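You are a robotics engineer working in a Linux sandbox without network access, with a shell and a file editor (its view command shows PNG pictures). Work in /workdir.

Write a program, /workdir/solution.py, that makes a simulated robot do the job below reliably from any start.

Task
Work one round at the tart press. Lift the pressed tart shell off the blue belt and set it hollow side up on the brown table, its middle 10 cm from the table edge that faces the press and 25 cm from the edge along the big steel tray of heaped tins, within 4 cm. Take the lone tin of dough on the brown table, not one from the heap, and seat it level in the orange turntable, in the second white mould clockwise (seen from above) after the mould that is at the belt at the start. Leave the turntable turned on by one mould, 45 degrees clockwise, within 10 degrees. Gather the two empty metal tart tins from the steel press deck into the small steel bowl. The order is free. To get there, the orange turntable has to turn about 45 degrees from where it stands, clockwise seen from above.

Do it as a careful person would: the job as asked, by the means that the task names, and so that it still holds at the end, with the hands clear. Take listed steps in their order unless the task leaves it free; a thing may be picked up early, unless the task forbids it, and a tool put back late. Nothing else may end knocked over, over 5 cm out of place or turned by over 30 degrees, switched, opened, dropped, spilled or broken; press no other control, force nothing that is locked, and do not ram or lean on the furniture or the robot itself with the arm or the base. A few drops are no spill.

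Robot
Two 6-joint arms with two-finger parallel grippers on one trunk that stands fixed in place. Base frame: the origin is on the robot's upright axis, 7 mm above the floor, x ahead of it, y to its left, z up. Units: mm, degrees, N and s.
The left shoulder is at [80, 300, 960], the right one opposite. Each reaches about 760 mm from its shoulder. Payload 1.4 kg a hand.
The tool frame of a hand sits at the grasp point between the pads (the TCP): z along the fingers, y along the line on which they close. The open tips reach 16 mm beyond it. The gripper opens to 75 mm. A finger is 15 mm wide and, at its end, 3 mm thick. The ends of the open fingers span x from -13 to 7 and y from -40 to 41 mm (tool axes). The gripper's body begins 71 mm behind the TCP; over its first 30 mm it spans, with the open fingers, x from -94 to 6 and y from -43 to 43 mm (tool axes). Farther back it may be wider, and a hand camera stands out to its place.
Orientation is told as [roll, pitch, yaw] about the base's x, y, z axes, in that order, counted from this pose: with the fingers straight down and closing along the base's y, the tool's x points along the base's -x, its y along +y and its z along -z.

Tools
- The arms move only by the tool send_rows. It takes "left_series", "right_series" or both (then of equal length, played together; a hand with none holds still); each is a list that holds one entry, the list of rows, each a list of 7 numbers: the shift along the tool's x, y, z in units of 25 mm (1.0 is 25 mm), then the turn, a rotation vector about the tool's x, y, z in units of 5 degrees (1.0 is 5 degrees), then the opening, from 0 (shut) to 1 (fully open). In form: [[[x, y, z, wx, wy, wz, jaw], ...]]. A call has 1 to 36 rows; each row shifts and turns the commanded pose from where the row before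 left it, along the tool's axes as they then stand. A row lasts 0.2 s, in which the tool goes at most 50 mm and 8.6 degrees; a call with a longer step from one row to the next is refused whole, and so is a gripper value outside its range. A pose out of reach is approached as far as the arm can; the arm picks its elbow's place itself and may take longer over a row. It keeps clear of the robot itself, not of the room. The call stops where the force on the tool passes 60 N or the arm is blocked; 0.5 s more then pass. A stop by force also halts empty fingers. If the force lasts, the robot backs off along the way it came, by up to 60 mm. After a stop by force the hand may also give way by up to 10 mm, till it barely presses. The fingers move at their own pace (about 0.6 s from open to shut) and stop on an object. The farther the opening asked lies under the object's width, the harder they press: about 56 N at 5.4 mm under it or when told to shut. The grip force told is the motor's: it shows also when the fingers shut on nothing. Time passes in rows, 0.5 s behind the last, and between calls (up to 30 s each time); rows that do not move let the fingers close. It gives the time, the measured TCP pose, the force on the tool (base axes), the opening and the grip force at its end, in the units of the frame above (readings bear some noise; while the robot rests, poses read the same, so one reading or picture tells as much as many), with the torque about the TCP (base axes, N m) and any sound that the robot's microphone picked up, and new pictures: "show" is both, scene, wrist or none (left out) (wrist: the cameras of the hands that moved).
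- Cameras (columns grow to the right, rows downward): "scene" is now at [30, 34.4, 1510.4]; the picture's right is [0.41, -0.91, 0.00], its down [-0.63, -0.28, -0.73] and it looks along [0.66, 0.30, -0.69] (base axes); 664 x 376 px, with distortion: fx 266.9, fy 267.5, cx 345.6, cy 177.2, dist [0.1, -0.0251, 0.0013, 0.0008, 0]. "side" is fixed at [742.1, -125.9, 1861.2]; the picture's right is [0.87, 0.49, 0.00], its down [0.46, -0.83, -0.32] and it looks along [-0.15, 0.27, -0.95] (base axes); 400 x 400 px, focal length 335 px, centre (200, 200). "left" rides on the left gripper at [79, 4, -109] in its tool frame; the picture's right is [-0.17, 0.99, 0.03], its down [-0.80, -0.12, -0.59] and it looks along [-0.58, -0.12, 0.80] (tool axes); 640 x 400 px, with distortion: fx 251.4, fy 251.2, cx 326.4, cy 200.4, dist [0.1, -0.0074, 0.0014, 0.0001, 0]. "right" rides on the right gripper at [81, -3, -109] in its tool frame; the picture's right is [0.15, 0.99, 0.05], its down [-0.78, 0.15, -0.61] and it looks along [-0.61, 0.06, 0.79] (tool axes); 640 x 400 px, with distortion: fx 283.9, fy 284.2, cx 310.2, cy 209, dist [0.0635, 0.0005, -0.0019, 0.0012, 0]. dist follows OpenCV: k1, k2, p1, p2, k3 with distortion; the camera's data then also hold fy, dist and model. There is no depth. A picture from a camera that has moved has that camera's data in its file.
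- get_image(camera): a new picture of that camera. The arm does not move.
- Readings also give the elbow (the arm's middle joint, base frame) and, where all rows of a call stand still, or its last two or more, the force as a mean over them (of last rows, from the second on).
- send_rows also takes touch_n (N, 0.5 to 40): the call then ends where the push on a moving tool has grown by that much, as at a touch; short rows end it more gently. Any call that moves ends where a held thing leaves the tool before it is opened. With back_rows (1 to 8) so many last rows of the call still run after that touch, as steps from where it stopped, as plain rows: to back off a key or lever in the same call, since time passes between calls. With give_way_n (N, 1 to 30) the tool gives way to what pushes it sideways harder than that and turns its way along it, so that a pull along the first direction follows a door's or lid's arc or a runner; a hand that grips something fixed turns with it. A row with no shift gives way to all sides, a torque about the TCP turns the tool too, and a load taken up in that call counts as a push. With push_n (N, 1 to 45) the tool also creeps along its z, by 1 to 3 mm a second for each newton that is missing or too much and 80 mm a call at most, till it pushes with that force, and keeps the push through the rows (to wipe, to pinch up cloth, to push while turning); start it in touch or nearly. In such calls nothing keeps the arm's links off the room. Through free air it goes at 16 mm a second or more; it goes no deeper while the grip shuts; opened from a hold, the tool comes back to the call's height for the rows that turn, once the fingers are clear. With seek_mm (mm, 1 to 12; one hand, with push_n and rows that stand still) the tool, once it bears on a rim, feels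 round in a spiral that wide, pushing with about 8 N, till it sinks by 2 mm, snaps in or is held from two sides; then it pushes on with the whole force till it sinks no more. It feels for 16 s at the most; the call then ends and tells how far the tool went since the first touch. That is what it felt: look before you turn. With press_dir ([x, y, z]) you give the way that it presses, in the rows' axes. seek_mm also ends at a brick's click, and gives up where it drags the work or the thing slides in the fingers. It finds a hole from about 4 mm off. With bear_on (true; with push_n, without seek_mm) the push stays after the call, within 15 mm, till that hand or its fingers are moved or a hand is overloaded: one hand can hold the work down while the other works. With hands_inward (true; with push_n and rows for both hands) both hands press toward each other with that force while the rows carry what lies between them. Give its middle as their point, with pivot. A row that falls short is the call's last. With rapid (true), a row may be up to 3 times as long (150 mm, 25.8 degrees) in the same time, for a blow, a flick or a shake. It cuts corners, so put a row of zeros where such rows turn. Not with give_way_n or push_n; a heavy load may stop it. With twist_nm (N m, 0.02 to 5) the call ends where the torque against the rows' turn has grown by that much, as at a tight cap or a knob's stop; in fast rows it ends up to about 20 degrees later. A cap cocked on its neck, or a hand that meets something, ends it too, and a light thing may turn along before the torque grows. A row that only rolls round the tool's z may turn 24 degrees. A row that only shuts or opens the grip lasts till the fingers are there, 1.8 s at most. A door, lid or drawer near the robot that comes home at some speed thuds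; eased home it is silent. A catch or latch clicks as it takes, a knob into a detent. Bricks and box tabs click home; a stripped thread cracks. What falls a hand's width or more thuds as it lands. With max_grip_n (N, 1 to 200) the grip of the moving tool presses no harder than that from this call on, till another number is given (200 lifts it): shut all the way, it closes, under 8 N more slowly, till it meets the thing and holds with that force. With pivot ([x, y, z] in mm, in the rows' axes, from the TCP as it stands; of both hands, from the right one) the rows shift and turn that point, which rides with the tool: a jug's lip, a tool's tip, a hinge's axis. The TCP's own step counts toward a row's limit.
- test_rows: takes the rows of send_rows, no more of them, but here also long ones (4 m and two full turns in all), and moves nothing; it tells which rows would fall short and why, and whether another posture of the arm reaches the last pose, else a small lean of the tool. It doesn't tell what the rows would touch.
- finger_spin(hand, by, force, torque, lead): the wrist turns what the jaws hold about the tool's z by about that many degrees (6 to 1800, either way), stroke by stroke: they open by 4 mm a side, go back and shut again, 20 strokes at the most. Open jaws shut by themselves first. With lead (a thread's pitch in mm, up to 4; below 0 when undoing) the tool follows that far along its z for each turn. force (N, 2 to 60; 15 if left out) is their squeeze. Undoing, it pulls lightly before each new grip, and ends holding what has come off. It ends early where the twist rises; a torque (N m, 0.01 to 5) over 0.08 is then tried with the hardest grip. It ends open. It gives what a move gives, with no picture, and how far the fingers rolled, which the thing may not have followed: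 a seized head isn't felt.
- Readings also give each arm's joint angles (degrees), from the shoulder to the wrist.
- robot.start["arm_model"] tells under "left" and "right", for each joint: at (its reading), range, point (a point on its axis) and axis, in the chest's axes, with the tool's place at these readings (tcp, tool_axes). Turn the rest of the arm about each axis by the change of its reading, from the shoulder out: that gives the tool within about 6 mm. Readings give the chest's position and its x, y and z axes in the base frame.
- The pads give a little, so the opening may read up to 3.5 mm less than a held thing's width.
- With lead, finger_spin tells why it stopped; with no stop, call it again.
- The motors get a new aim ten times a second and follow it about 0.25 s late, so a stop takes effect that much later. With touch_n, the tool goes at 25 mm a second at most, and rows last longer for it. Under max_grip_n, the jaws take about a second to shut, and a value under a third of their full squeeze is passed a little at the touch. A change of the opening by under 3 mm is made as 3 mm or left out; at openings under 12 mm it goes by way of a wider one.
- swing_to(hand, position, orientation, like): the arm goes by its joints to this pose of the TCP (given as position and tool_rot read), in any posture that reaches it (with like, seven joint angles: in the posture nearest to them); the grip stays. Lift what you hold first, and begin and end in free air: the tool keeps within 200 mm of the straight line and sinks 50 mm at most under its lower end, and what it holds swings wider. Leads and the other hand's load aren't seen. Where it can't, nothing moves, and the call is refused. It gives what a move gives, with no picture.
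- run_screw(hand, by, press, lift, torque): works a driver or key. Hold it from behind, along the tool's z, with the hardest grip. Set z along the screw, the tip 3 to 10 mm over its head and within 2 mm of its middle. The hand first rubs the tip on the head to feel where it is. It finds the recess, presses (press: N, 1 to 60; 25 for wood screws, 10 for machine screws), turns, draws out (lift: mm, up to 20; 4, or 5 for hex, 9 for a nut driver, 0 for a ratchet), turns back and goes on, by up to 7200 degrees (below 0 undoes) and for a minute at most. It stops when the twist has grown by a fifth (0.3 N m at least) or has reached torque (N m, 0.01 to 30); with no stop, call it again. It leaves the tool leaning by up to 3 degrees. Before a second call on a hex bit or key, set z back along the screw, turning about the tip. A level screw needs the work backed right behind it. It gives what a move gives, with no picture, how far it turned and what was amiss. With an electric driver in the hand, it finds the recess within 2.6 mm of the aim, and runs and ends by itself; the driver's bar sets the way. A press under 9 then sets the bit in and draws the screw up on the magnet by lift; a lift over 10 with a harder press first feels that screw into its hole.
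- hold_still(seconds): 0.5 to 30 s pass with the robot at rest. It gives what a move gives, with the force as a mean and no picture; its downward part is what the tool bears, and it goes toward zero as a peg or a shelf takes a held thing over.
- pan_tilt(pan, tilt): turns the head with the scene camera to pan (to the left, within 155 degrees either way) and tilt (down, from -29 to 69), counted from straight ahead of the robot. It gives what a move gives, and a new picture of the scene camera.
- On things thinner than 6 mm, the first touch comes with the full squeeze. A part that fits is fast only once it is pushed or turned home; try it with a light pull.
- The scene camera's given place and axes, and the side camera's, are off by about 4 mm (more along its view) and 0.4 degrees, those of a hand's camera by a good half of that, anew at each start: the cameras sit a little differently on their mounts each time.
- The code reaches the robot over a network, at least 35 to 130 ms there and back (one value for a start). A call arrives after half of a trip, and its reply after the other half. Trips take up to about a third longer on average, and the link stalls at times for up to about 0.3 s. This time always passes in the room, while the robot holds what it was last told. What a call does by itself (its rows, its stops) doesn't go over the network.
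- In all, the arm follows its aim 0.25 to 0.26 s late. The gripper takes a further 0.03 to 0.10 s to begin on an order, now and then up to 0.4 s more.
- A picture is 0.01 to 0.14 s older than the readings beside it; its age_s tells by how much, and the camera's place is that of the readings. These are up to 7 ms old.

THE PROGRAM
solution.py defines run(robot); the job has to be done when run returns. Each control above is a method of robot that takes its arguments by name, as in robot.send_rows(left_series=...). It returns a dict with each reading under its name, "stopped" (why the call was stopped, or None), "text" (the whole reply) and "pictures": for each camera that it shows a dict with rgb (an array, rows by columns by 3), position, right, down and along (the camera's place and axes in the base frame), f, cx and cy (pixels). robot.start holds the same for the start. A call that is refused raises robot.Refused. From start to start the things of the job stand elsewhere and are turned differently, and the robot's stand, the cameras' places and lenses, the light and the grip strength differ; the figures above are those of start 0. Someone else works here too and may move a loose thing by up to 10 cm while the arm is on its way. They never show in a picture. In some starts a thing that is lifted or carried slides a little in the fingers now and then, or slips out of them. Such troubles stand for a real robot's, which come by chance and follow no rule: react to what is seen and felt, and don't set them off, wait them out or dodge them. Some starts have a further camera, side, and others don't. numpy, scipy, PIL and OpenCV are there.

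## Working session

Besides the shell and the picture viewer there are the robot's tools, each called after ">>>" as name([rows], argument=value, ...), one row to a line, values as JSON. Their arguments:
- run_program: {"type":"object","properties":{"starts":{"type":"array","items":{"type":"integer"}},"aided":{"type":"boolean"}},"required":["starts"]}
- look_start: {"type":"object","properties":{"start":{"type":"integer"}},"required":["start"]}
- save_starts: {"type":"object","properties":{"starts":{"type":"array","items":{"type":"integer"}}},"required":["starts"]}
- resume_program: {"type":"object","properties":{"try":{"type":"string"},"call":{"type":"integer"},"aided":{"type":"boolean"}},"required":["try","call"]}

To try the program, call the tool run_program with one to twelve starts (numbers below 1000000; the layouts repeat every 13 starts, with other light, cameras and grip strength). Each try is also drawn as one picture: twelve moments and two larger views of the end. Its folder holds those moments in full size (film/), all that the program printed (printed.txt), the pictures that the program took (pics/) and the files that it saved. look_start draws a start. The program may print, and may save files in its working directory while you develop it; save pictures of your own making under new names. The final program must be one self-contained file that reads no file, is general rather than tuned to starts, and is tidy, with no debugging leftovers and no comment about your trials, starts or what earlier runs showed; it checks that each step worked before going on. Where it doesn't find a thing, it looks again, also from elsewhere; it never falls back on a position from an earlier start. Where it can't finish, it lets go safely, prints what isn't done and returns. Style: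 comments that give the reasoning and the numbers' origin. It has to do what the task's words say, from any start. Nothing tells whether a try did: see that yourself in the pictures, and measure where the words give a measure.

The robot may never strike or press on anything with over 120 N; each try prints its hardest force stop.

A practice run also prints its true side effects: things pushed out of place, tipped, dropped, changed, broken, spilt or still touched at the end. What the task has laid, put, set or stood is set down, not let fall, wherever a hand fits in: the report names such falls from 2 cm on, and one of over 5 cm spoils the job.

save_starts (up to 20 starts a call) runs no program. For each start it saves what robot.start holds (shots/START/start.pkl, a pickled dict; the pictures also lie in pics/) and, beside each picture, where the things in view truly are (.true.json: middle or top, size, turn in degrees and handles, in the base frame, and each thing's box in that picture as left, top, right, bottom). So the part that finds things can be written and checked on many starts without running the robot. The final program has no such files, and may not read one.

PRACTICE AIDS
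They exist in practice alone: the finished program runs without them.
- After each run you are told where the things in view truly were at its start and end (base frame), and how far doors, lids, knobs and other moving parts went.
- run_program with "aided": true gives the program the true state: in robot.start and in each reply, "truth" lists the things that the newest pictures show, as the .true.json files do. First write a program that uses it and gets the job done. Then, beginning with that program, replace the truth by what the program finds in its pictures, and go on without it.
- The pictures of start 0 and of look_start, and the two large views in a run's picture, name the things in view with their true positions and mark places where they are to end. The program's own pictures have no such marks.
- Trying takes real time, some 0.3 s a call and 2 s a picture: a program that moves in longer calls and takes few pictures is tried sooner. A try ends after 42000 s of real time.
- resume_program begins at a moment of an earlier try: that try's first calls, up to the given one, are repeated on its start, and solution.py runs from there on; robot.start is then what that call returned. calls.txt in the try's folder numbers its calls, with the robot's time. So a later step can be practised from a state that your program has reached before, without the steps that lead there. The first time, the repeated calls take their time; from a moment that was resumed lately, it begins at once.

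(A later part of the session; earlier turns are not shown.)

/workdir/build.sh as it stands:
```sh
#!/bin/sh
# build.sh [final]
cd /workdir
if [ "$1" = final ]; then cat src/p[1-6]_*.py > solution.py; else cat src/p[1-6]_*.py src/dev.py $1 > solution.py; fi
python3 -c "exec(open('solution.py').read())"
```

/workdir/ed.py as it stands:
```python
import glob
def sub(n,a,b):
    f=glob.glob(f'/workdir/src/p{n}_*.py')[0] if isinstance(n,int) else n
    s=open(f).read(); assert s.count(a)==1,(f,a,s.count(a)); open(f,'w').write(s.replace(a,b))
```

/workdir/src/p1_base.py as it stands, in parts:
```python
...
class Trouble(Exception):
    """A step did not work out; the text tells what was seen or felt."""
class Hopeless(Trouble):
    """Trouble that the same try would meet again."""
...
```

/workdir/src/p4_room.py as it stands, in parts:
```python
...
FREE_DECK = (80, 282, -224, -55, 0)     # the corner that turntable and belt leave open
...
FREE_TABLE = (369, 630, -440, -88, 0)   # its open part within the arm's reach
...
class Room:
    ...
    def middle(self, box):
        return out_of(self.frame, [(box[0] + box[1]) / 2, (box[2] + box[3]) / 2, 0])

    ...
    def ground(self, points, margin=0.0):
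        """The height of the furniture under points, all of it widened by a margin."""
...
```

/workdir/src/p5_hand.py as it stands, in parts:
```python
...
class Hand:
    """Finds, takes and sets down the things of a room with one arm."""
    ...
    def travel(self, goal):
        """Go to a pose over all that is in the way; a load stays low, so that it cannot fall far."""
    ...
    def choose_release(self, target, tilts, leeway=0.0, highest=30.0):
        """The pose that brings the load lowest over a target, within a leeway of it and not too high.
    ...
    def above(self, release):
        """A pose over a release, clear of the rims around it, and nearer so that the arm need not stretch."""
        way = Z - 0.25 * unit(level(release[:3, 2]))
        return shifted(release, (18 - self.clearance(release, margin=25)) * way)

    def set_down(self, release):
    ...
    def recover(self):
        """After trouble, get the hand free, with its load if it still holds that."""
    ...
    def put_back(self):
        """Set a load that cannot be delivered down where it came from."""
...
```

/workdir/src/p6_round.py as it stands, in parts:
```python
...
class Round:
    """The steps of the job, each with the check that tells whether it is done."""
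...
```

>>> run_program(starts=[73,74,75,76,77,79,80,81,84,86])

```text
start 73: the simulator could not run this start; take another

start 74: the program ran to its end; ended at 258 s after 153 calls; force stops 0; side effects: none; picture: runs/030_start74/film.png
truly, at the start (base frame, mm): tart shell middle [773.0, 305.0, 859.0], turned -131.0 degrees; brown table top [758.0, 16.0, 794.0], turned -128.0 degrees; tin of dough middle [670.0, 131.0, 801.0], turned 170.0 degrees; front mould top [391.0, 456.0, 851.0], turned -128.0 degrees; orange turntable middle [469.0, 566.0, 835.0], turned to -0.0 degrees (shut 0.0, open 360.0); browned tart tin middle [472.0, 344.0, 801.0], turned -129.0 degrees; small steel bowl middle [672.0, -34.0, 824.0], turned -146.0 degrees; browned tart tin middle [609.0, 336.0, 801.0], turned 51.0 degrees; tin of dough middle [406.0, -273.0, 827.0], turned 57.0 degrees; tin of dough middle [446.0, -308.0, 826.0], turned 97.0 degrees; tin of dough middle [408.0, -357.0, 821.0], turned 145.0 degrees; tin of dough middle [409.0, -357.0, 806.0], turned -127.0 degrees; tin of dough middle [459.0, -244.0, 842.0], turned -97.0 degrees; tin of dough middle [454.0, -297.0, 806.0], turned -135.0 degrees; tin of dough middle [353.0, -252.0, 811.0], turned 127.0 degrees; tin of dough middle [399.0, -240.0, 806.0], turned -166.0 degrees
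truly, at the end (base frame, mm): tart shell middle [718.0, 126.0, 801.0], turned -150.0 degrees; brown table top [758.0, 16.0, 794.0], turned -128.0 degrees; tin of dough middle [336.0, 547.0, 858.0], turned 159.0 degrees; front mould top [335.0, 548.0, 851.0], turned -175.0 degrees; orange turntable middle [469.0, 566.0, 835.0], turned to 46.9 degrees (shut 0.0, open 360.0); browned tart tin middle [671.0, -39.0, 805.0], turned 160.0 degrees; small steel bowl middle [671.0, -39.0, 824.0], turned -147.0 degrees; browned tart tin middle [672.0, -39.0, 809.0], turned -19.0 degrees; tin of dough middle [406.0, -273.0, 827.0], turned 57.0 degrees; tin of dough middle [446.0, -308.0, 826.0], turned 97.0 degrees; tin of dough middle [408.0, -357.0, 821.0], turned 145.0 degrees; tin of dough middle [409.0, -357.0, 806.0], turned -127.0 degrees; tin of dough middle [459.0, -244.0, 842.0], turned -97.0 degrees; tin of dough middle [454.0, -297.0, 806.0], turned -135.0 degrees; tin of dough middle [353.0, -252.0, 811.0], turned 127.0 degrees; tin of dough middle [399.0, -240.0, 806.0], turned -166.0 degrees
truly, parts that move: orange turntable turns from 0 (shut) to 360 (open) degrees: -0 at the start, -0 to 46.9 on the way, 46.9 at the end; third ejector pin slides from 0 (shut) to 14 (open) mm: -0 at the start, -0 to -0 on the way, -0 at the end; second ejector pin slides from 0 (shut) to 14 (open) mm: -0 at the start, -0 to -0 on the way, -0 at the end
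The round is done.

start 75: the program ran to its end; ended at 277 s after 155 calls; force stops 0; side effects: none; picture: runs/030_start75/film.png
truly, at the start (base frame, mm): tart shell middle [801.0, 249.0, 856.0], turned -141.0 degrees; brown table top [754.0, -61.0, 791.0], turned -135.0 degrees; tin of dough middle [668.0, 70.0, 798.0], turned -170.0 degrees; front mould top [440.0, 419.0, 848.0], turned -135.0 degrees; orange turntable middle [530.0, 519.0, 832.0], turned to -0.0 degrees (shut 0.0, open 360.0); browned tart tin middle [492.0, 296.0, 798.0], turned 132.0 degrees; small steel bowl middle [688.0, -119.0, 821.0], turned 3.0 degrees; browned tart tin middle [639.0, 285.0, 798.0], turned -74.0 degrees; tin of dough middle [427.0, -285.0, 839.0], turned -104.0 degrees; tin of dough middle [371.0, -307.0, 824.0], turned 50.0 degrees; tin of dough middle [407.0, -346.0, 823.0], turned 90.0 degrees; tin of dough middle [399.0, -255.0, 819.0], turned -54.0 degrees; tin of dough middle [443.0, -291.0, 814.0], turned 7.0 degrees; tin of dough middle [368.0, -274.0, 804.0], turned -173.0 degrees; tin of dough middle [417.0, -336.0, 804.0], turned -142.0 degrees; tin of dough middle [480.0, -347.0, 847.0], turned -54.0 degrees
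truly, at the end (base frame, mm): tart shell middle [728.0, 55.0, 798.0], turned -166.0 degrees; brown table top [754.0, -61.0, 791.0], turned -135.0 degrees; tin of dough middle [395.0, 516.0, 856.0], turned -178.0 degrees; front mould top [395.0, 516.0, 848.0], turned 179.0 degrees; orange turntable middle [530.0, 519.0, 832.0], turned to 46.6 degrees (shut 0.0, open 360.0); browned tart tin middle [688.0, -119.0, 802.0], turned 82.0 degrees; small steel bowl middle [688.0, -119.0, 821.0], turned 3.0 degrees; browned tart tin middle [690.0, -120.0, 808.0], turned -114.0 degrees; tin of dough middle [427.0, -285.0, 839.0], turned -104.0 degrees; tin of dough middle [371.0, -307.0, 824.0], turned 50.0 degrees; tin of dough middle [407.0, -346.0, 823.0], turned 90.0 degrees; tin of dough middle [399.0, -255.0, 819.0], turned -54.0 degrees; tin of dough middle [443.0, -291.0, 814.0], turned 7.0 degrees; tin of dough middle [368.0, -274.0, 804.0], turned -173.0 degrees; tin of dough middle [417.0, -336.0, 804.0], turned -142.0 degrees; tin of dough middle [480.0, -347.0, 847.0], turned -54.0 degrees
truly, parts that move: orange turntable turns from 0 (shut) to 360 (open) degrees: -0 at the start, -0 to 46.6 on the way, 46.6 at the end; third ejector pin slides from 0 (shut) to 14 (open) mm: -0 at the start, -0 to -0 on the way, -0 at the end; second ejector pin slides from 0 (shut) to 14 (open) mm: -0 at the start, -0 to -0 on the way, -0 at the end
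The round is done.

start 76: the simulator could not run this start; take another

start 77: the program ran to its end; ended at 252 s after 145 calls; force stops 0; side effects: none; picture: runs/030_start77/film.png
truly, at the start (base frame, mm): tart shell middle [747.0, 311.0, 855.0], turned -135.0 degrees; brown table top [706.0, 18.0, 790.0], turned -133.0 degrees; tin of dough middle [636.0, 158.0, 798.0], turned -18.0 degrees; front mould top [376.0, 486.0, 848.0], turned -133.0 degrees; orange turntable middle [462.0, 589.0, 831.0], turned to -0.0 degrees (shut 0.0, open 360.0); browned tart tin middle [468.0, 348.0, 797.0], turned -133.0 degrees; small steel bowl middle [620.0, 1.0, 821.0], turned 24.0 degrees; browned tart tin middle [568.0, 363.0, 797.0], turned -58.0 degrees; tin of dough middle [442.0, -278.0, 846.0], turned -52.0 degrees; tin of dough middle [370.0, -280.0, 823.0], turned 92.0 degrees; tin of dough middle [451.0, -291.0, 832.0], turned 90.0 degrees; tin of dough middle [444.0, -351.0, 845.0], turned 71.0 degrees; tin of dough middle [379.0, -269.0, 803.0], turned -140.0 degrees; tin of dough middle [401.0, -363.0, 821.0], turned 61.0 degrees; tin of dough middle [450.0, -263.0, 817.0], turned 156.0 degrees; tin of dough middle [388.0, -218.0, 838.0], turned -102.0 degrees
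truly, at the end (base frame, mm): tart shell middle [673.0, 134.0, 798.0], turned -147.0 degrees; brown table top [706.0, 18.0, 790.0], turned -133.0 degrees; tin of dough middle [329.0, 578.0, 855.0], turned -23.0 degrees; front mould top [327.0, 579.0, 848.0], turned -179.0 degrees; orange turntable middle [462.0, 589.0, 831.0], turned to 45.9 degrees (shut 0.0, open 360.0); browned tart tin middle [620.0, 1.0, 801.0], turned -171.0 degrees; small steel bowl middle [619.0, 1.0, 821.0], turned 24.0 degrees; browned tart tin middle [620.0, 1.0, 805.0], turned -99.0 degrees; tin of dough middle [442.0, -278.0, 846.0], turned -52.0 degrees; tin of dough middle [370.0, -280.0, 823.0], turned 92.0 degrees; tin of dough middle [451.0, -291.0, 832.0], turned 90.0 degrees; tin of dough middle [444.0, -351.0, 845.0], turned 71.0 degrees; tin of dough middle [379.0, -269.0, 803.0], turned -140.0 degrees; tin of dough middle [401.0, -363.0, 821.0], turned 61.0 degrees; tin of dough middle [450.0, -263.0, 817.0], turned 156.0 degrees; tin of dough middle [388.0, -218.0, 838.0], turned -102.0 degrees
truly, parts that move: orange turntable turns from 0 (shut) to 360 (open) degrees: -0 at the start, -0 to 45.9 on the way, 45.9 at the end; third ejector pin slides from 0 (shut) to 14 (open) mm: -0 at the start, -0 to -0 on the way, -0 at the end; second ejector pin slides from 0 (shut) to 14 (open) mm: -0 at the start, -0 to -0 on the way, -0 at the end
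The round is done.

start 79: the program ran to its end; ended at 243 s after 143 calls; force stops 0; side effects: none; picture: runs/030_start79/film.png
truly, at the start (base frame, mm): tart shell middle [743.0, 334.0, 869.0], turned -131.0 degrees; brown table top [712.0, 25.0, 804.0], turned -133.0 degrees; tin of dough middle [628.0, 155.0, 811.0], turned -166.0 degrees; front mould top [385.0, 496.0, 861.0], turned -133.0 degrees; orange turntable middle [472.0, 599.0, 844.0], turned to -0.0 degrees (shut 0.0, open 360.0); browned tart tin middle [439.0, 370.0, 810.0], turned -151.0 degrees; small steel bowl middle [596.0, -38.0, 834.0], turned 71.0 degrees; browned tart tin middle [576.0, 372.0, 810.0], turned -58.0 degrees; tin of dough middle [445.0, -268.0, 860.0], turned -52.0 degrees; tin of dough middle [373.0, -269.0, 836.0], turned 92.0 degrees; tin of dough middle [446.0, -341.0, 858.0], turned 70.0 degrees; tin of dough middle [403.0, -353.0, 834.0], turned 60.0 degrees; tin of dough middle [454.0, -281.0, 845.0], turned 90.0 degrees; tin of dough middle [406.0, -340.0, 816.0], turned 60.0 degrees; tin of dough middle [382.0, -259.0, 816.0], turned -140.0 degrees; tin of dough middle [330.0, -315.0, 831.0], turned 140.0 degrees
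truly, at the end (base frame, mm): tart shell middle [678.0, 140.0, 811.0], turned -152.0 degrees; brown table top [712.0, 25.0, 804.0], turned -133.0 degrees; tin of dough middle [337.0, 587.0, 868.0], turned -165.0 degrees; front mould top [338.0, 588.0, 861.0], turned -178.0 degrees; orange turntable middle [472.0, 599.0, 844.0], turned to 44.7 degrees (shut 0.0, open 360.0); browned tart tin middle [595.0, -38.0, 814.0], turned 157.0 degrees; small steel bowl middle [595.0, -37.0, 834.0], turned 71.0 degrees; browned tart tin middle [593.0, -37.0, 820.0], turned -119.0 degrees; tin of dough middle [445.0, -268.0, 860.0], turned -52.0 degrees; tin of dough middle [373.0, -269.0, 836.0], turned 92.0 degrees; tin of dough middle [446.0, -341.0, 858.0], turned 70.0 degrees; tin of dough middle [403.0, -353.0, 834.0], turned 60.0 degrees; tin of dough middle [454.0, -281.0, 845.0], turned 90.0 degrees; tin of dough middle [406.0, -340.0, 816.0], turned 60.0 degrees; tin of dough middle [382.0, -259.0, 816.0], turned -140.0 degrees; tin of dough middle [330.0, -315.0, 831.0], turned 140.0 degrees
truly, parts that move: orange turntable turns from 0 (shut) to 360 (open) degrees: -0 at the start, -0 to 44.7 on the way, 44.7 at the end; third ejector pin slides from 0 (shut) to 14 (open) mm: -0 at the start, -0 to -0 on the way, -0 at the end; second ejector pin slides from 0 (shut) to 14 (open) mm: -0 at the start, -0 to -0 on the way, -0 at the end
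The round is done.

start 80: the program ran to its end; ended at 248 s after 147 calls; force stops 0; side effects: none; picture: runs/030_start80/film.png
truly, at the start (base frame, mm): tart shell middle [718.0, 375.0, 859.0], turned -134.0 degrees; brown table top [705.0, 82.0, 795.0], turned -129.0 degrees; tin of dough middle [633.0, 218.0, 802.0], turned -10.0 degrees; front mould top [341.0, 524.0, 852.0], turned -129.0 degrees; orange turntable middle [419.0, 634.0, 835.0], turned to -0.0 degrees (shut 0.0, open 360.0); browned tart tin middle [443.0, 394.0, 801.0], turned -129.0 degrees; small steel bowl middle [582.0, 94.0, 825.0], turned 61.0 degrees; browned tart tin middle [541.0, 416.0, 801.0], turned -54.0 degrees; tin of dough middle [429.0, -321.0, 825.0], turned 65.0 degrees; tin of dough middle [353.0, -288.0, 821.0], turned 145.0 degrees; tin of dough middle [471.0, -305.0, 849.0], turned 75.0 degrees; tin of dough middle [431.0, -308.0, 807.0], turned 64.0 degrees; tin of dough middle [392.0, -240.0, 827.0], turned 96.0 degrees; tin of dough middle [354.0, -289.0, 807.0], turned -128.0 degrees; checked cloth middle [197.0, 645.0, 794.0], its own corners [[164.0, 718.0, 736.0], [105.0, 569.0, 781.0], [263.0, 550.0, 796.0], [281.0, 733.0, 798.0]], 87% lying open; dough crumb middle [255.0, 672.0, 835.0], turned -29.0 degrees
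truly, at the end (base frame, mm): tart shell middle [666.0, 196.0, 802.0], turned -159.0 degrees; brown table top [705.0, 82.0, 795.0], turned -129.0 degrees; tin of dough middle [288.0, 611.0, 859.0], turned -4.0 degrees; orange turntable middle [419.0, 634.0, 835.0], turned to 44.7 degrees (shut 0.0, open 360.0); browned tart tin middle [583.0, 93.0, 805.0], turned -157.0 degrees; small steel bowl middle [583.0, 94.0, 825.0], turned 61.0 degrees; browned tart tin middle [583.0, 93.0, 809.0], turned -85.0 degrees; tin of dough middle [429.0, -321.0, 825.0], turned 65.0 degrees; tin of dough middle [353.0, -288.0, 821.0], turned 145.0 degrees; tin of dough middle [471.0, -305.0, 849.0], turned 75.0 degrees; tin of dough middle [431.0, -308.0, 807.0], turned 64.0 degrees; tin of dough middle [392.0, -240.0, 827.0], turned 96.0 degrees; tin of dough middle [354.0, -289.0, 807.0], turned -128.0 degrees; tin of dough middle [413.0, -328.0, 793.0], turned 125.0 degrees; tin of dough middle [355.0, -289.0, 792.0], turned -4.0 degrees; tin of dough middle [464.0, -233.0, 850.0], turned -47.0 degrees
truly, parts that move: orange turntable turns from 0 (shut) to 360 (open) degrees: -0 at the start, -0 to 44.7 on the way, 44.7 at the end; third ejector pin slides from 0 (shut) to 14 (open) mm: -0 at the start, -0 to -0 on the way, -0 at the end; second ejector pin slides from 0 (shut) to 14 (open) mm: -0 at the start, -0 to -0 on the way, -0 at the end
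The round is done.

start 81: the program ran to its end; ended at 277 s after 168 calls; force stops 0; side effects: none; picture: runs/030_start81/film.png
truly, at the start (base frame, mm): tart shell middle [794.0, 237.0, 867.0], turned -134.0 degrees; brown table top [756.0, -68.0, 802.0], turned -134.0 degrees; tin of dough middle [647.0, 28.0, 809.0], turned 128.0 degrees; front mould top [433.0, 405.0, 859.0], turned -134.0 degrees; orange turntable middle [521.0, 508.0, 843.0], turned to -0.0 degrees (shut 0.0, open 360.0); browned tart tin middle [523.0, 266.0, 809.0], turned -134.0 degrees; small steel bowl middle [612.0, -118.0, 833.0], turned -15.0 degrees; browned tart tin middle [623.0, 279.0, 809.0], turned -59.0 degrees; tin of dough middle [434.0, -298.0, 850.0], turned -103.0 degrees; tin of dough middle [378.0, -322.0, 836.0], turned 52.0 degrees; tin of dough middle [405.0, -269.0, 830.0], turned -53.0 degrees; tin of dough middle [375.0, -289.0, 815.0], turned -172.0 degrees; tin of dough middle [449.0, -304.0, 825.0], turned 8.0 degrees; tin of dough middle [415.0, -360.0, 834.0], turned 91.0 degrees; tin of dough middle [424.0, -350.0, 815.0], turned -141.0 degrees; tin of dough middle [392.0, -222.0, 838.0], turned 175.0 degrees
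truly, at the end (base frame, mm): tart shell middle [719.0, 47.0, 809.0], turned -141.0 degrees; brown table top [756.0, -68.0, 802.0], turned -134.0 degrees; tin of dough middle [387.0, 497.0, 867.0], turned 121.0 degrees; front mould top [387.0, 498.0, 859.0], turned -179.0 degrees; orange turntable middle [521.0, 508.0, 843.0], turned to 45.1 degrees (shut 0.0, open 360.0); browned tart tin middle [610.0, -116.0, 813.0], turned -175.0 degrees; small steel bowl middle [610.0, -116.0, 833.0], turned -15.0 degrees; browned tart tin middle [610.0, -116.0, 817.0], turned -139.0 degrees; tin of dough middle [434.0, -298.0, 850.0], turned -103.0 degrees; tin of dough middle [378.0, -322.0, 836.0], turned 52.0 degrees; tin of dough middle [405.0, -269.0, 830.0], turned -53.0 degrees; tin of dough middle [375.0, -289.0, 815.0], turned -172.0 degrees; tin of dough middle [449.0, -304.0, 825.0], turned 8.0 degrees; tin of dough middle [415.0, -360.0, 834.0], turned 91.0 degrees; tin of dough middle [424.0, -350.0, 815.0], turned -141.0 degrees; tin of dough middle [392.0, -222.0, 838.0], turned 175.0 degrees
truly, parts that move: orange turntable turns from 0 (shut) to 360 (open) degrees: -0 at the start, -0 to 45.1 on the way, 45.1 at the end; third ejector pin slides from 0 (shut) to 14 (open) mm: -0 at the start, -0 to -0 on the way, -0 at the end; fourth ejector pin slides from 0 (shut) to 14 (open) mm: -0 at the start, -0 to -0 on the way, -0 at the end
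Trouble: the first empty tin does not show where it was.
The round is done.

start 84: the program ran to its end; ended at 250 s after 153 calls; force stops 0; side effects: none; picture: runs/030_start84/film.png
truly, at the start (base frame, mm): tart shell middle [745.0, 301.0, 872.0], turned -132.0 degrees; brown table top [715.0, -6.0, 807.0], turned -134.0 degrees; tin of dough middle [616.0, 125.0, 814.0], turned 87.0 degrees; front mould top [390.0, 466.0, 864.0], turned -134.0 degrees; orange turntable middle [478.0, 569.0, 847.0], turned to -0.0 degrees (shut 0.0, open 360.0); browned tart tin middle [442.0, 337.0, 813.0], turned 136.0 degrees; small steel bowl middle [667.0, -36.0, 837.0], turned -36.0 degrees; browned tart tin middle [574.0, 325.0, 814.0], turned -22.0 degrees; tin of dough middle [338.0, -261.0, 840.0], turned 52.0 degrees; tin of dough middle [332.0, -344.0, 834.0], turned 140.0 degrees; tin of dough middle [375.0, -299.0, 839.0], turned 91.0 degrees; tin of dough middle [281.0, -291.0, 805.0], turned 4.0 degrees; tin of dough middle [333.0, -344.0, 819.0], turned -133.0 degrees; tin of dough middle [287.0, -235.0, 824.0], turned 122.0 degrees; tin of dough middle [334.0, -345.0, 805.0], turned -9.0 degrees; tin of dough middle [334.0, -228.0, 819.0], turned -171.0 degrees
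truly, at the end (base frame, mm): tart shell middle [686.0, 107.0, 814.0], turned -150.0 degrees; brown table top [715.0, -6.0, 807.0], turned -134.0 degrees; tin of dough middle [341.0, 560.0, 871.0], turned 84.0 degrees; front mould top [343.0, 560.0, 864.0], turned -179.0 degrees; orange turntable middle [478.0, 569.0, 847.0], turned to 45.7 degrees (shut 0.0, open 360.0); small steel bowl middle [665.0, -35.0, 837.0], turned -37.0 degrees; browned tart tin middle [665.0, -34.0, 823.0], turned -61.0 degrees; tin of dough middle [338.0, -261.0, 840.0], turned 52.0 degrees; tin of dough middle [332.0, -344.0, 834.0], turned 140.0 degrees; tin of dough middle [375.0, -299.0, 839.0], turned 91.0 degrees; tin of dough middle [281.0, -291.0, 805.0], turned 4.0 degrees; tin of dough middle [333.0, -344.0, 819.0], turned -133.0 degrees; tin of dough middle [287.0, -235.0, 824.0], turned 122.0 degrees; tin of dough middle [334.0, -345.0, 805.0], turned -9.0 degrees; tin of dough middle [334.0, -228.0, 819.0], turned -171.0 degrees; tin of dough middle [384.0, -289.0, 819.0], turned -140.0 degrees
truly, parts that move: orange turntable turns from 0 (shut) to 360 (open) degrees: -0 at the start, -0 to 45.7 on the way, 45.7 at the end; third ejector pin slides from 0 (shut) to 14 (open) mm: -0 at the start, -0 to -0 on the way, -0 at the end; second ejector pin slides from 0 (shut) to 14 (open) mm: -0 at the start, -0 to -0 on the way, -0 at the end
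Trouble: the first empty tin does not show where it was.
The round is done.

start 86: the program ran to its end; ended at 267 s after 161 calls; force stops 0; side effects: none; picture: runs/030_start86/film.png
truly, at the start (base frame, mm): tart shell middle [816.0, 228.0, 875.0], turned -146.0 degrees; brown table top [753.0, -81.0, 810.0], turned -139.0 degrees; tin of dough middle [679.0, 54.0, 817.0], turned -83.0 degrees; front mould top [475.0, 420.0, 867.0], turned -139.0 degrees; orange turntable middle [572.0, 514.0, 850.0], turned to -0.0 degrees (shut 0.0, open 360.0); browned tart tin middle [552.0, 273.0, 816.0], turned -139.0 degrees; small steel bowl middle [659.0, -163.0, 840.0], turned 148.0 degrees; browned tart tin middle [653.0, 277.0, 816.0], turned -64.0 degrees; tin of dough middle [353.0, -299.0, 843.0], turned 46.0 degrees; tin of dough middle [305.0, -268.0, 827.0], turned 116.0 degrees; tin of dough middle [282.0, -249.0, 833.0], turned -76.0 degrees; tin of dough middle [294.0, -324.0, 808.0], turned -1.0 degrees; tin of dough middle [353.0, -266.0, 822.0], turned -177.0 degrees; tin of dough middle [340.0, -381.0, 837.0], turned 134.0 degrees; tin of dough middle [387.0, -341.0, 842.0], turned 86.0 degrees; tin of dough middle [340.0, -382.0, 822.0], turned -138.0 degrees
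truly, at the end (base frame, mm): tart shell middle [715.0, 38.0, 817.0], turned -157.0 degrees; brown table top [753.0, -81.0, 810.0], turned -139.0 degrees; tin of dough middle [439.0, 513.0, 874.0], turned -87.0 degrees; front mould top [437.0, 514.0, 867.0], turned 177.0 degrees; orange turntable middle [572.0, 514.0, 850.0], turned to 44.1 degrees (shut 0.0, open 360.0); browned tart tin middle [658.0, -162.0, 820.0], turned 148.0 degrees; small steel bowl middle [658.0, -162.0, 840.0], turned 149.0 degrees; browned tart tin middle [658.0, -162.0, 824.0], turned -140.0 degrees; tin of dough middle [353.0, -299.0, 843.0], turned 46.0 degrees; tin of dough middle [305.0, -268.0, 827.0], turned 116.0 degrees; tin of dough middle [282.0, -249.0, 833.0], turned -76.0 degrees; tin of dough middle [294.0, -324.0, 808.0], turned -1.0 degrees; tin of dough middle [353.0, -266.0, 822.0], turned -177.0 degrees; tin of dough middle [340.0, -381.0, 837.0], turned 134.0 degrees; tin of dough middle [387.0, -341.0, 842.0], turned 86.0 degrees; tin of dough middle [340.0, -382.0, 822.0], turned -138.0 degrees
truly, parts that move: orange turntable turns from 0 (shut) to 360 (open) degrees: -0 at the start, -0 to 44.1 on the way, 44.1 at the end; third ejector pin slides from 0 (shut) to 14 (open) mm: -0 at the start, -0 to -0 on the way, -0 at the end; second ejector pin slides from 0 (shut) to 14 (open) mm: -0 at the start, -0 to -0 on the way, -0 at the end
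Trouble: the first empty tin does not show where it was.
The round is done.
```

```bash
cd /workdir && cat goal.py; python3 goal.py 74:718,126 75:728,55 77:673,134 79:678,140 80:666,196 81:719,47 84:686,107 86:715,38; for r in runs/030_*; do echo $r $(grep -c "empty tin 160" $r/dbg.txt) $(grep -A6 "jaws (14,)" $r/dbg.txt | grep -c " look"); done
```

```text
"""goal.py start:x,y ...  -> true distance of the shell from the table's two edges"""
import json,sys,glob,numpy as np
T={}
for f in glob.glob('shots/*/pics/000_scene.true.json'):
    for t in json.load(open(f))['things']:
        if t['name']=='brown table': T[int(f.split('/')[1])%13]=t
for a in sys.argv[1:]:
    s,p=a.split(':'); t=T[int(s)%13]; c=np.array(t.get('top',t.get('centre')))[:2]; y=np.radians(t.get('turn',t.get('yaw')))
    d=np.array(p.split(','),float)-c; u,v=d@[np.cos(y),np.sin(y)],d@[-np.sin(y),np.cos(y)]
    print(s,'size',t.get('size'),'local',round(u),round(v))
74 size [340.0, 340.0] local -62 -99
75 size [340.0, 340.0] local -64 -100
77 size [340.0, 340.0] local -62 -103
79 size [340.0, 340.0] local -61 -103
80 size [340.0, 340.0] local -64 -102
81 size [340.0, 340.0] local -57 -107
84 size [340.0, 340.0] local -61 -99
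86 size [340.0, 340.0] local -49 -115
runs/030_start74 2 6
runs/030_start75 2 6
runs/030_start77 2 6
runs/030_start79 2 6
runs/030_start80 2 6
runs/030_start81 2 6
runs/030_start84 2 6
runs/030_start86 2 6
```

View /workdir/runs/030_start84/film.png

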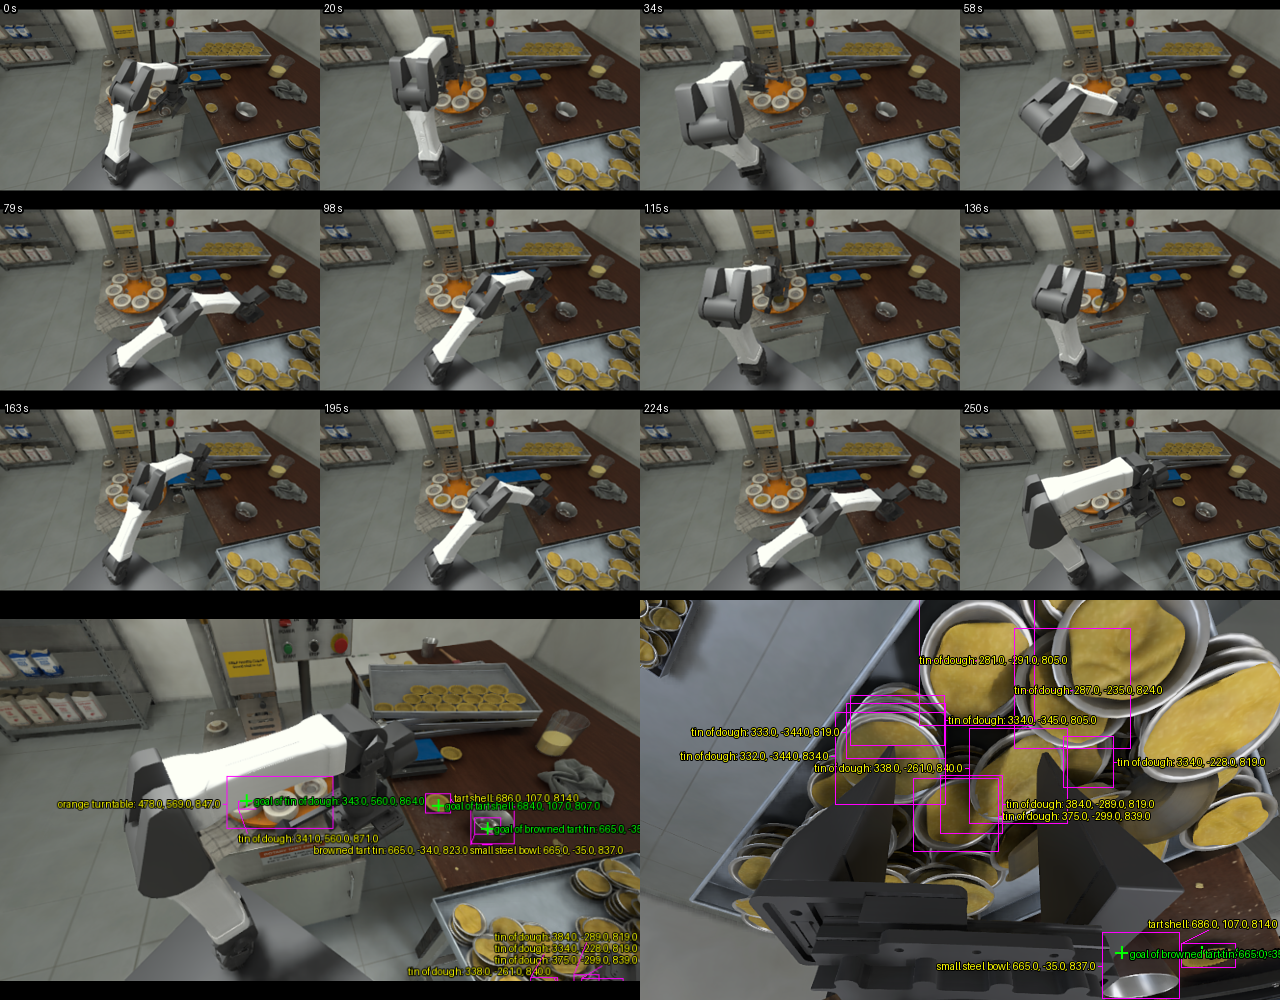

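```bash
cd /workdir && python3 - <<'EOF'
from ed import sub
sub(5,'''        """Set a load that cannot be delivered down where it came from."""
        for _ in range(3):
            if not self.load:
                return
            try:
                release = self.choose_release(self.origin.centre, leeway=30, tilts=range(-20, 11, 5))
                self.travel(self.above(release))
                self.set_down(release)
            except Trouble:
                self.recover()
''','''        """Set a load that cannot be delivered down where it came from, or else on open ground."""
        others = [self.room.middle(box) + self.origin.kind.height * Z for box in (FREE_DECK, FREE_TABLE)]
        for place in (self.origin.centre, *others):
            try:
                release = self.choose_release(place, range(-20, 11, 5), leeway=30, highest=13)
                self.travel(self.above(release))
                self.set_down(release)
            except Trouble:
                self.recover()
            if not self.load:
                return
        raise Trouble(f"the {self.load} cannot be set down anywhere")
''')
sub(6,'''        self.hand.put_back()
        return False
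''','''        if self.hand.load:
            self.hand.put_back()
        return False
''')
sub(6,'the whole round, since','the rest of the round, since')
EOF
cat > e12.py <<'EOF'

# every delivery is declared impossible; the shell and the second tin also may not go back to where they were
_cr=Hand.choose_release
def _cr2(s,target,tilts,leeway=0.0,highest=30.0):
    if leeway!=30: raise Hopeless('test: no delivery')
    if s.load in ('tart shell',) and np.allclose(target,s.origin.centre): raise Hopeless('test: no way back')
    return _cr(s,target,tilts,leeway,highest)
Hand.choose_release=_cr2
_acc=Round.accomplish
_cnt=[0]
def _acc2(s,a,b):
    _cnt[0]+=1
    return _acc(s,a,b) if _cnt[0]<=5 else False
Round.accomplish=_acc2
EOF
./build.sh e12.py
```

```text
(no output)
```

>>> run_program(starts=[74,86,80], aided=true)

```text
start 74: the program ran to its end; ended at 224 s after 134 calls; force stops 0; side effects: none; picture: runs/031_start74/film.png
truly, at the start (base frame, mm): tart shell middle [773.0, 305.0, 859.0], turned -131.0 degrees; brown table top [758.0, 16.0, 794.0], turned -128.0 degrees; tin of dough middle [670.0, 131.0, 801.0], turned 170.0 degrees; front mould top [391.0, 456.0, 851.0], turned -128.0 degrees; orange turntable middle [469.0, 566.0, 835.0], turned to -0.0 degrees (shut 0.0, open 360.0); browned tart tin middle [472.0, 344.0, 801.0], turned -129.0 degrees; small steel bowl middle [672.0, -34.0, 824.0], turned -146.0 degrees; browned tart tin middle [609.0, 336.0, 801.0], turned 51.0 degrees; tin of dough middle [406.0, -273.0, 827.0], turned 57.0 degrees; tin of dough middle [446.0, -308.0, 826.0], turned 97.0 degrees; tin of dough middle [408.0, -357.0, 821.0], turned 145.0 degrees; tin of dough middle [409.0,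 -357.0, 806.0], turned -127.0 degrees; tin of dough middle [459.0, -244.0, 842.0], turned -97.0 degrees; tin of dough middle [454.0, -297.0, 806.0], turned -135.0 degrees; tin of dough middle [353.0, -252.0, 811.0], turned 127.0 degrees; tin of dough middle [399.0, -240.0, 806.0], turned -166.0 degrees
truly, at the end (base frame, mm): tart shell middle [530.0, 345.0, 801.0], turned -131.0 degrees; brown table top [758.0, 16.0, 794.0], turned -128.0 degrees; tin of dough middle [670.0, 133.0, 801.0], turned 171.0 degrees; front mould top [391.0, 456.0, 851.0], turned -128.0 degrees; orange turntable middle [469.0, 566.0, 835.0], turned to -0.0 degrees (shut 0.0, open 360.0); browned tart tin middle [457.0, 333.0, 801.0], turned -142.0 degrees; small steel bowl middle [672.0, -34.0, 824.0], turned -146.0 degrees; browned tart tin middle [609.0, 336.0, 801.0], turned 51.0 degrees; tin of dough middle [406.0, -273.0, 827.0], turned 57.0 degrees; tin of dough middle [446.0, -308.0, 826.0], turned 97.0 degrees; tin of dough middle [408.0, -357.0, 821.0], turned 145.0 degrees; tin of dough middle [409.0, -357.0, 806.0], turned -127.0 degrees; tin of dough middle [459.0, -244.0, 842.0], turned -97.0 degrees; tin of dough middle [454.0, -297.0, 806.0], turned -135.0 degrees; tin of dough middle [353.0, -252.0, 811.0], turned 127.0 degrees; tin of dough middle [399.0, -240.0, 806.0], turned -166.0 degrees
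truly, parts that move: orange turntable turns from 0 (shut) to 360 (open) degrees: -0 at the start, -0 to -0 on the way, -0 at the end; second ejector pin slides from 0 (shut) to 14 (open) mm: -0 at the start, -0 to -0 on the way, -0 at the end
Trouble: test: no delivery.
Trouble: test: no delivery.
Trouble: the turntable is not turned on without the tin in its mould.
Trouble: test: no delivery.
Trouble: test: no delivery.
Not done: put the first empty tin into the bowl; seat the tin of dough in its mould; turn the turntable on by one mould; set the tart shell on the table; put the second empty tin into the bowl.

start 86: the program ran to its end; ended at 288 s after 173 calls; force stops 0; side effects: empty tin on the floor; picture: runs/031_start86/film.png
truly, at the start (base frame, mm): tart shell middle [816.0, 228.0, 875.0], turned -146.0 degrees; brown table top [753.0, -81.0, 810.0], turned -139.0 degrees; tin of dough middle [679.0, 54.0, 817.0], turned -83.0 degrees; front mould top [475.0, 420.0, 867.0], turned -139.0 degrees; orange turntable middle [572.0, 514.0, 850.0], turned to -0.0 degrees (shut 0.0, open 360.0); browned tart tin middle [552.0, 273.0, 816.0], turned -139.0 degrees; small steel bowl middle [659.0, -163.0, 840.0], turned 148.0 degrees; browned tart tin middle [653.0, 277.0, 816.0], turned -64.0 degrees; tin of dough middle [353.0, -299.0, 843.0], turned 46.0 degrees; tin of dough middle [305.0, -268.0, 827.0], turned 116.0 degrees; tin of dough middle [282.0, -249.0, 833.0], turned -76.0 degrees; tin of dough middle [294.0, -324.0, 808.0], turned -1.0 degrees; tin of dough middle [353.0, -266.0, 822.0], turned -177.0 degrees; tin of dough middle [340.0, -381.0, 837.0], turned 134.0 degrees; tin of dough middle [387.0, -341.0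, 842.0], turned 86.0 degrees; tin of dough middle [340.0, -382.0, 822.0], turned -138.0 degrees
truly, at the end (base frame, mm): tart shell middle [629.0, 270.0, 817.0], turned -142.0 degrees; brown table top [753.0, -81.0, 810.0], turned -139.0 degrees; tin of dough middle [677.0, 56.0, 817.0], turned -83.0 degrees; front mould top [475.0, 420.0, 867.0], turned -139.0 degrees; orange turntable middle [572.0, 514.0, 850.0], turned to -0.0 degrees (shut 0.0, open 360.0); browned tart tin middle [534.0, 266.0, 816.0], turned -151.0 degrees; small steel bowl middle [659.0, -163.0, 840.0], turned 148.0 degrees; browned tart tin middle [883.0, 136.0, 16.0], turned -45.0 degrees; tin of dough middle [353.0, -299.0, 843.0], turned 46.0 degrees; tin of dough middle [305.0, -268.0, 827.0], turned 116.0 degrees; tin of dough middle [282.0, -249.0, 833.0], turned -76.0 degrees; tin of dough middle [294.0, -324.0, 808.0], turned -1.0 degrees; tin of dough middle [353.0, -266.0, 822.0], turned -177.0 degrees; tin of dough middle [340.0, -381.0, 837.0], turned 134.0 degrees; tin of dough middle [387.0, -341.0, 842.0], turned 86.0 degrees; tin of dough middle [340.0, -382.0, 822.0], turned -138.0 degrees
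truly, parts that move: orange turntable turns from 0 (shut) to 360 (open) degrees: -0 at the start, -0 to -0 on the way, -0 at the end; second ejector pin slides from 0 (shut) to 14 (open) mm: -0 at the start, -0 to -0 on the way, -0 at the end
Trouble: test: no delivery.
Trouble: test: no delivery.
Trouble: the turntable is not turned on without the tin in its mould.
Trouble: test: no delivery.
Trouble: the second empty tin is not between the fingers.
Trouble: the second empty tin is not between the fingers.
Trouble: test: no delivery.
Not done: put the first empty tin into the bowl; seat the tin of dough in its mould; turn the turntable on by one mould; set the tart shell on the table; put the second empty tin into the bowl.

start 80: the program ran to its end; ended at 302 s after 173 calls; force stops 0; side effects: empty tin on the floor; empty tin was dropped, not set down; picture: runs/031_start80/film.png
truly, at the start (base frame, mm): tart shell middle [718.0, 375.0, 859.0], turned -134.0 degrees; brown table top [705.0, 82.0, 795.0], turned -129.0 degrees; tin of dough middle [633.0, 218.0, 802.0], turned -10.0 degrees; front mould top [341.0, 524.0, 852.0], turned -129.0 degrees; orange turntable middle [419.0, 634.0, 835.0], turned to -0.0 degrees (shut 0.0, open 360.0); browned tart tin middle [443.0, 394.0, 801.0], turned -129.0 degrees; small steel bowl middle [582.0, 94.0, 825.0], turned 61.0 degrees; browned tart tin middle [541.0, 416.0, 801.0], turned -54.0 degrees; tin of dough middle [429.0, -321.0, 825.0], turned 65.0 degrees; tin of dough middle [353.0, -288.0, 821.0], turned 145.0 degrees; tin of dough middle [471.0, -305.0, 849.0], turned 75.0 degrees; tin of dough middle [431.0, -308.0, 807.0], turned 64.0 degrees; tin of dough middle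 [392.0, -240.0, 827.0], turned 96.0 degrees; tin of dough middle [354.0, -289.0, 807.0], turned -128.0 degrees; checked cloth middle [197.0, 645.0, 794.0], its own corners [[164.0, 718.0, 736.0], [105.0, 569.0, 781.0], [263.0, 550.0, 796.0], [281.0, 733.0, 798.0]], 87% lying open; dough crumb middle [255.0, 672.0, 835.0], turned -29.0 degrees
truly, at the end (base frame, mm): tart shell middle [509.0, 414.0, 802.0], turned -120.0 degrees; brown table top [705.0, 82.0, 795.0], turned -129.0 degrees; tin of dough middle [628.0, 221.0, 802.0], turned -10.0 degrees; front mould top [341.0, 524.0, 852.0], turned -129.0 degrees; orange turntable middle [419.0, 634.0, 835.0], turned to -0.0 degrees (shut 0.0, open 360.0); browned tart tin middle [426.0, 387.0, 801.0], turned -135.0 degrees; small steel bowl middle [582.0, 94.0, 825.0], turned 61.0 degrees; browned tart tin middle [613.0, 286.0, 1.0], turned -146.0 degrees; tin of dough middle [429.0, -321.0, 825.0], turned 65.0 degrees; tin of dough middle [353.0, -288.0, 821.0], turned 145.0 degrees; tin of dough middle [471.0, -305.0, 849.0], turned 75.0 degrees; tin of dough middle [431.0, -308.0, 807.0], turned 64.0 degrees; tin of dough middle [392.0, -240.0, 827.0], turned 96.0 degrees; tin of dough middle [354.0, -289.0, 807.0], turned -128.0 degrees; tin of dough middle [413.0, -328.0, 793.0], turned 125.0 degrees; tin of dough middle [355.0, -289.0, 792.0], turned -4.0 degrees
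truly, parts that move: orange turntable turns from 0 (shut) to 360 (open) degrees: -0 at the start, -0 to -0 on the way, -0 at the end
Trouble: test: no delivery.
Trouble: test: no delivery.
Trouble: the turntable is not turned on without the tin in its mould.
Trouble: test: no delivery.
Trouble: the second empty tin is not between the fingers.
Trouble: the second empty tin is not between the fingers.
Trouble: test: no delivery.
Not done: put the first empty tin into the bowl; seat the tin of dough in its mould; turn the turntable on by one mould; set the tart shell on the table; put the second empty tin into the bowl.
```

```bash
cd /workdir && for s in 86 80; do echo == $s; awk '/spot second empty/{f=1} f' runs/031_start$s/dbg.txt | cut -c1-165 | grep -v settle; done
```

```text
== 86
[107]  spot second empty tin 15 [230.8 -97.1  12. ] s 0.84 lean 6 el 66 true-est [-0.3  4.4  8.3] tilt 0
[107] grip empty tin at [ 207.5 -125.1   18.8] pitch 52 swing 6 roll 81 elbow 78
[110]  look tin[5.4_-0.6_-4.7]
[110]  spot second empty tin 15 [230.9 -94.5  12.2] s 0.81 lean 4 el 47 true-est [-2.3  2.7  8.1] tilt 0
[112]  look 
[112]  spot second empty tin 15 [227.8 -93.3  11.3] s 0.78 lean 2 el 39 true-est [-1.2 -0.3  9. ] tilt 0
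[115]   land 3 [5.7 0.1 7.2] F [ 5.1 -0.3 -0.1]
[116]   jaws (10, 15) 10.60 0.10
[119]   land 3 [ 4.4 -0.3  4.9] F [ 2.  -1.5  1.3]
[120]   jaws (0, 15) 0.00 19.30
[120] PRINT Trouble: the second empty tin is not between the fingers.
[125]  look 
[125]  spot second empty tin 15 [245.5 -92.6  12.1] s 0.52 lean 1 el 62 true-est [7.6 0.5 8.2] tilt 0
[125] grip empty tin at [ 219.2 -117.8   18.8] pitch 52 swing -0 roll 87 elbow 75
[128]  look tin[14._-2.7_-4.8]
[128]  spot second empty tin 15 [252.1 -84.7  12.1] s 0.81 lean 5 el 45 true-est [-2.6  0.1  8.2] tilt 0
[130]  look 
[130]  spot second empty tin 15 [252.3 -84.5  12. ] s 0.80 lean 4 el 38 true-est [-3.   0.2  8.3] tilt 0
[133]   land 3 [ 7.5 -1.3  8. ] F [ 2.5 -0.2  3.7]
[134]    TEXT acc2/accomplish/gather_tin/take/set_jaws ['heard: thud']
[134]   jaws (10, 15) 10.30 0.20
[137]   land 3 [ 2.9 -0.5  5.1] F [-2.9  0.6  2.8]
[138]   jaws (0, 15) 0.00 31.10
[138] PRINT Trouble: the second empty tin is not between the fingers.
[143]  look pin[0.3_3.9_-1.6]
[143]  spot second empty tin 15 NONE true-est [-142.3   -0.4    7.8] tilt 0
[143]  spot second empty tin 130 NONE true-est [-142.3   -0.4    7.8] tilt 0
[147]  spot second empty tin 400 [ 163.4 -190.9   12.5] s 0.71 lean 1 el 51 true-est [-2.3  2.9  7.8] tilt 0
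[149]  look tin[1.5_-7._-11.9]
[149]  spot second empty tin 150 [ 164.1 -194.9   12.3] s 0.86 lean 1 el 65 true-est [0.1 6.1 8.1] tilt 0
[149] grip empty tin at [ 137.  -219.2   18.8] pitch 52 swing -0 roll 86 elbow 114
[152]  look tin[6.6_-2.7_-8.4]
[152]  spot second empty tin 15 [ 163.2 -192.9   11.9] s 0.80 lean 4 el 47 true-est [-0.7  4.1  8.4] tilt 0
[154]  look 
[154]  spot second empty tin 15 [ 161.9 -193.4   12.4] s 0.79 lean 3 el 39 true-est [0.5 3.5 7.9] tilt 0
[157]   land 3 [-5.1 -0.2  2.1] F [-2.9 -0.9  2.2]
[158]   jaws (10, 15) 13.70 0.00
[159]   land 1 [-0.3 -0.4  1.3] F [-4.1  0.1  3.3]
[160]   jaws (0, 15) 3.40 18.70
[162]  look 
[162]   hold [-1.  21.1 31.4] [ -0.   74.3 -66.9] w 3.40 true-est [-1.7  3.9  9.8] tilt 7
[162] PRINT Trouble: test: no delivery.
[165] release at [ 134.2 -218.6   20.1] pitch 42 swing -0 roll 86 elbow 123 rim [0.  0.  2.3] tilt 0
[169]   land 1 [-1.3  0.7 -1.5] F [-1.6 -0.8  2.3]
[170]   jaws (14,) 14.10 0.10
[173] PRINT Not done: put the first empty tin into the bowl; seat the tin of dough in its mould; turn the turntable on by one mould; set the tart shell on the table;
== 80
[105]  spot second empty tin 15 [231.3 -90.4  12.3] s 0.87 lean 3 el 70 true-est [ 7.6 -8.1 -7.2] tilt 0
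[105] grip empty tin at [ 208.4 -118.7   18.8] pitch 52 swing -0 roll 85 elbow 109
[108]  look tin[10.7_-6.6_-12.6]
[108]  spot second empty tin 15 [233.4 -92.2  11.6] s 0.86 lean 7 el 48 true-est [ 7.1 -5.4 -6.5] tilt 0
[111]  look 
[111]  spot second empty tin 15 [234.5 -92.2  12.3] s 0.74 lean 4 el 39 true-est [ 6.2 -4.7 -7.2] tilt 0
[114]   land 3 [7.1 1.2 7.4] F [-1.7 -0.4  5.7]
[115]   jaws (10, 15) 10.20 0.00
[118]   land 3 [6.1 0.6 6.5] F [-2.4 -1.6  5.1]
[119]   jaws (0, 15) 0.00 26.30
[119] PRINT Trouble: the second empty tin is not between the fingers.
[124]  look pin[-1.6_3.5_-2.1]
[124]  spot second empty tin 15 [254.7 -91.1  12.4] s 0.77 lean 5 el 73 true-est [ 7.7 -9.1 -7.2] tilt 0
[124] grip empty tin at [ 230.7 -118.6   18.8] pitch 52 swing -0 roll 86 elbow 105
[127]  look tin[7.5_-6.5_-8.5]
[127]  spot second empty tin 15 [257.  -93.6  11.7] s 0.84 lean 6 el 48 true-est [ 7.4 -5.8 -6.5] tilt 0
[129]  look 
[129]  spot second empty tin 15 [257.2 -93.8  12. ] s 0.79 lean 4 el 39 true-est [ 7.3 -5.5 -6.9] tilt 0
[132]   land 3 [6.7 0.9 6.3] F [-1.4 -0.3  4.9]
[133]   jaws (10, 15) 10.60 0.00
[136]   land 3 [4.5 1.2 5.8] F [1.3 0.2 2.5]
[137]    TEXT acc2/accomplish/gather_tin/take/set_jaws ['heard: thud, thud']
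[137]   jaws (0, 15) 0.00 18.30
[137] PRINT Trouble: the second empty tin is not between the fingers.
[142]  look pin[-1.5_4.1_-2.4]
[142]  spot second empty tin 15 NONE true-est [-135.5  -20.    -7.3] tilt 0
[142]  spot second empty tin 130 NONE true-est [-135.5  -20.    -7.3] tilt 0
[146]  spot second empty tin 400 [ 156.8 -192.2   12.4] s 0.75 lean 0 el 53 true-est [ 6.1 -3.7 -7.3] tilt 0
[148]  look tin[3.9_-2.5_-13.9]
[148]  spot second empty tin 150 [ 157.  -191.4   12.2] s 0.88 lean 2 el 72 true-est [ 5.4 -4.2 -7.1] tilt 0
[148] grip empty tin at [ 133.9 -219.6   18.8] pitch 52 swing -0 roll 82 elbow 139
[151]  look tin[3.3_-1.6_-4.4]
[151]  spot second empty tin 15 [ 156.6 -191.5   11.9] s 0.84 lean 5 el 48 true-est [ 5.7 -4.4 -6.7] tilt 0
[154]  look tin[8.9_-3._-7.9]
[154]  spot second empty tin 15 [ 157.4 -190.9   11.6] s 0.85 lean 5 el 40 true-est [ 4.8 -4.3 -6.4] tilt 0
[156]   land 2 [-5.7 -0.6  2.8] F [-3.7 -2.3  5.2]
[157]   jaws (10, 15) 12.20 0.10
[159]   land 2 [0.4 0.4 3.5] F [ 0.7 -1.1  1.1]
[160]   jaws (0, 15) 3.50 20.80
[162]  look 
[162]   hold [-1.  21.1 31.4] [ -0.   74.3 -66.9] w 3.50 true-est [ 6.  -4.7 -5.1] tilt 7
[162] PRINT Trouble: test: no delivery.
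[165] release at [ 133.6 -219.9   20.1] pitch 42 swing -0 roll 83 elbow 148 rim [0.  0.  2.3] tilt 0
[169]   land 1 [-1.5  0.7 -1.5] F [-2.5 -1.7  3.2]
[170]   jaws (14,) 14.40 0.10
[173] PRINT Not done: put the first empty tin into the bowl; seat the tin of dough in its mould; turn the turntable on by one mould; set the tart shell on the table;
```

```bash
cd /workdir && python3 mon.py runs/031_start86 2 1 107 112 125 130
```

```text
(no output)
```

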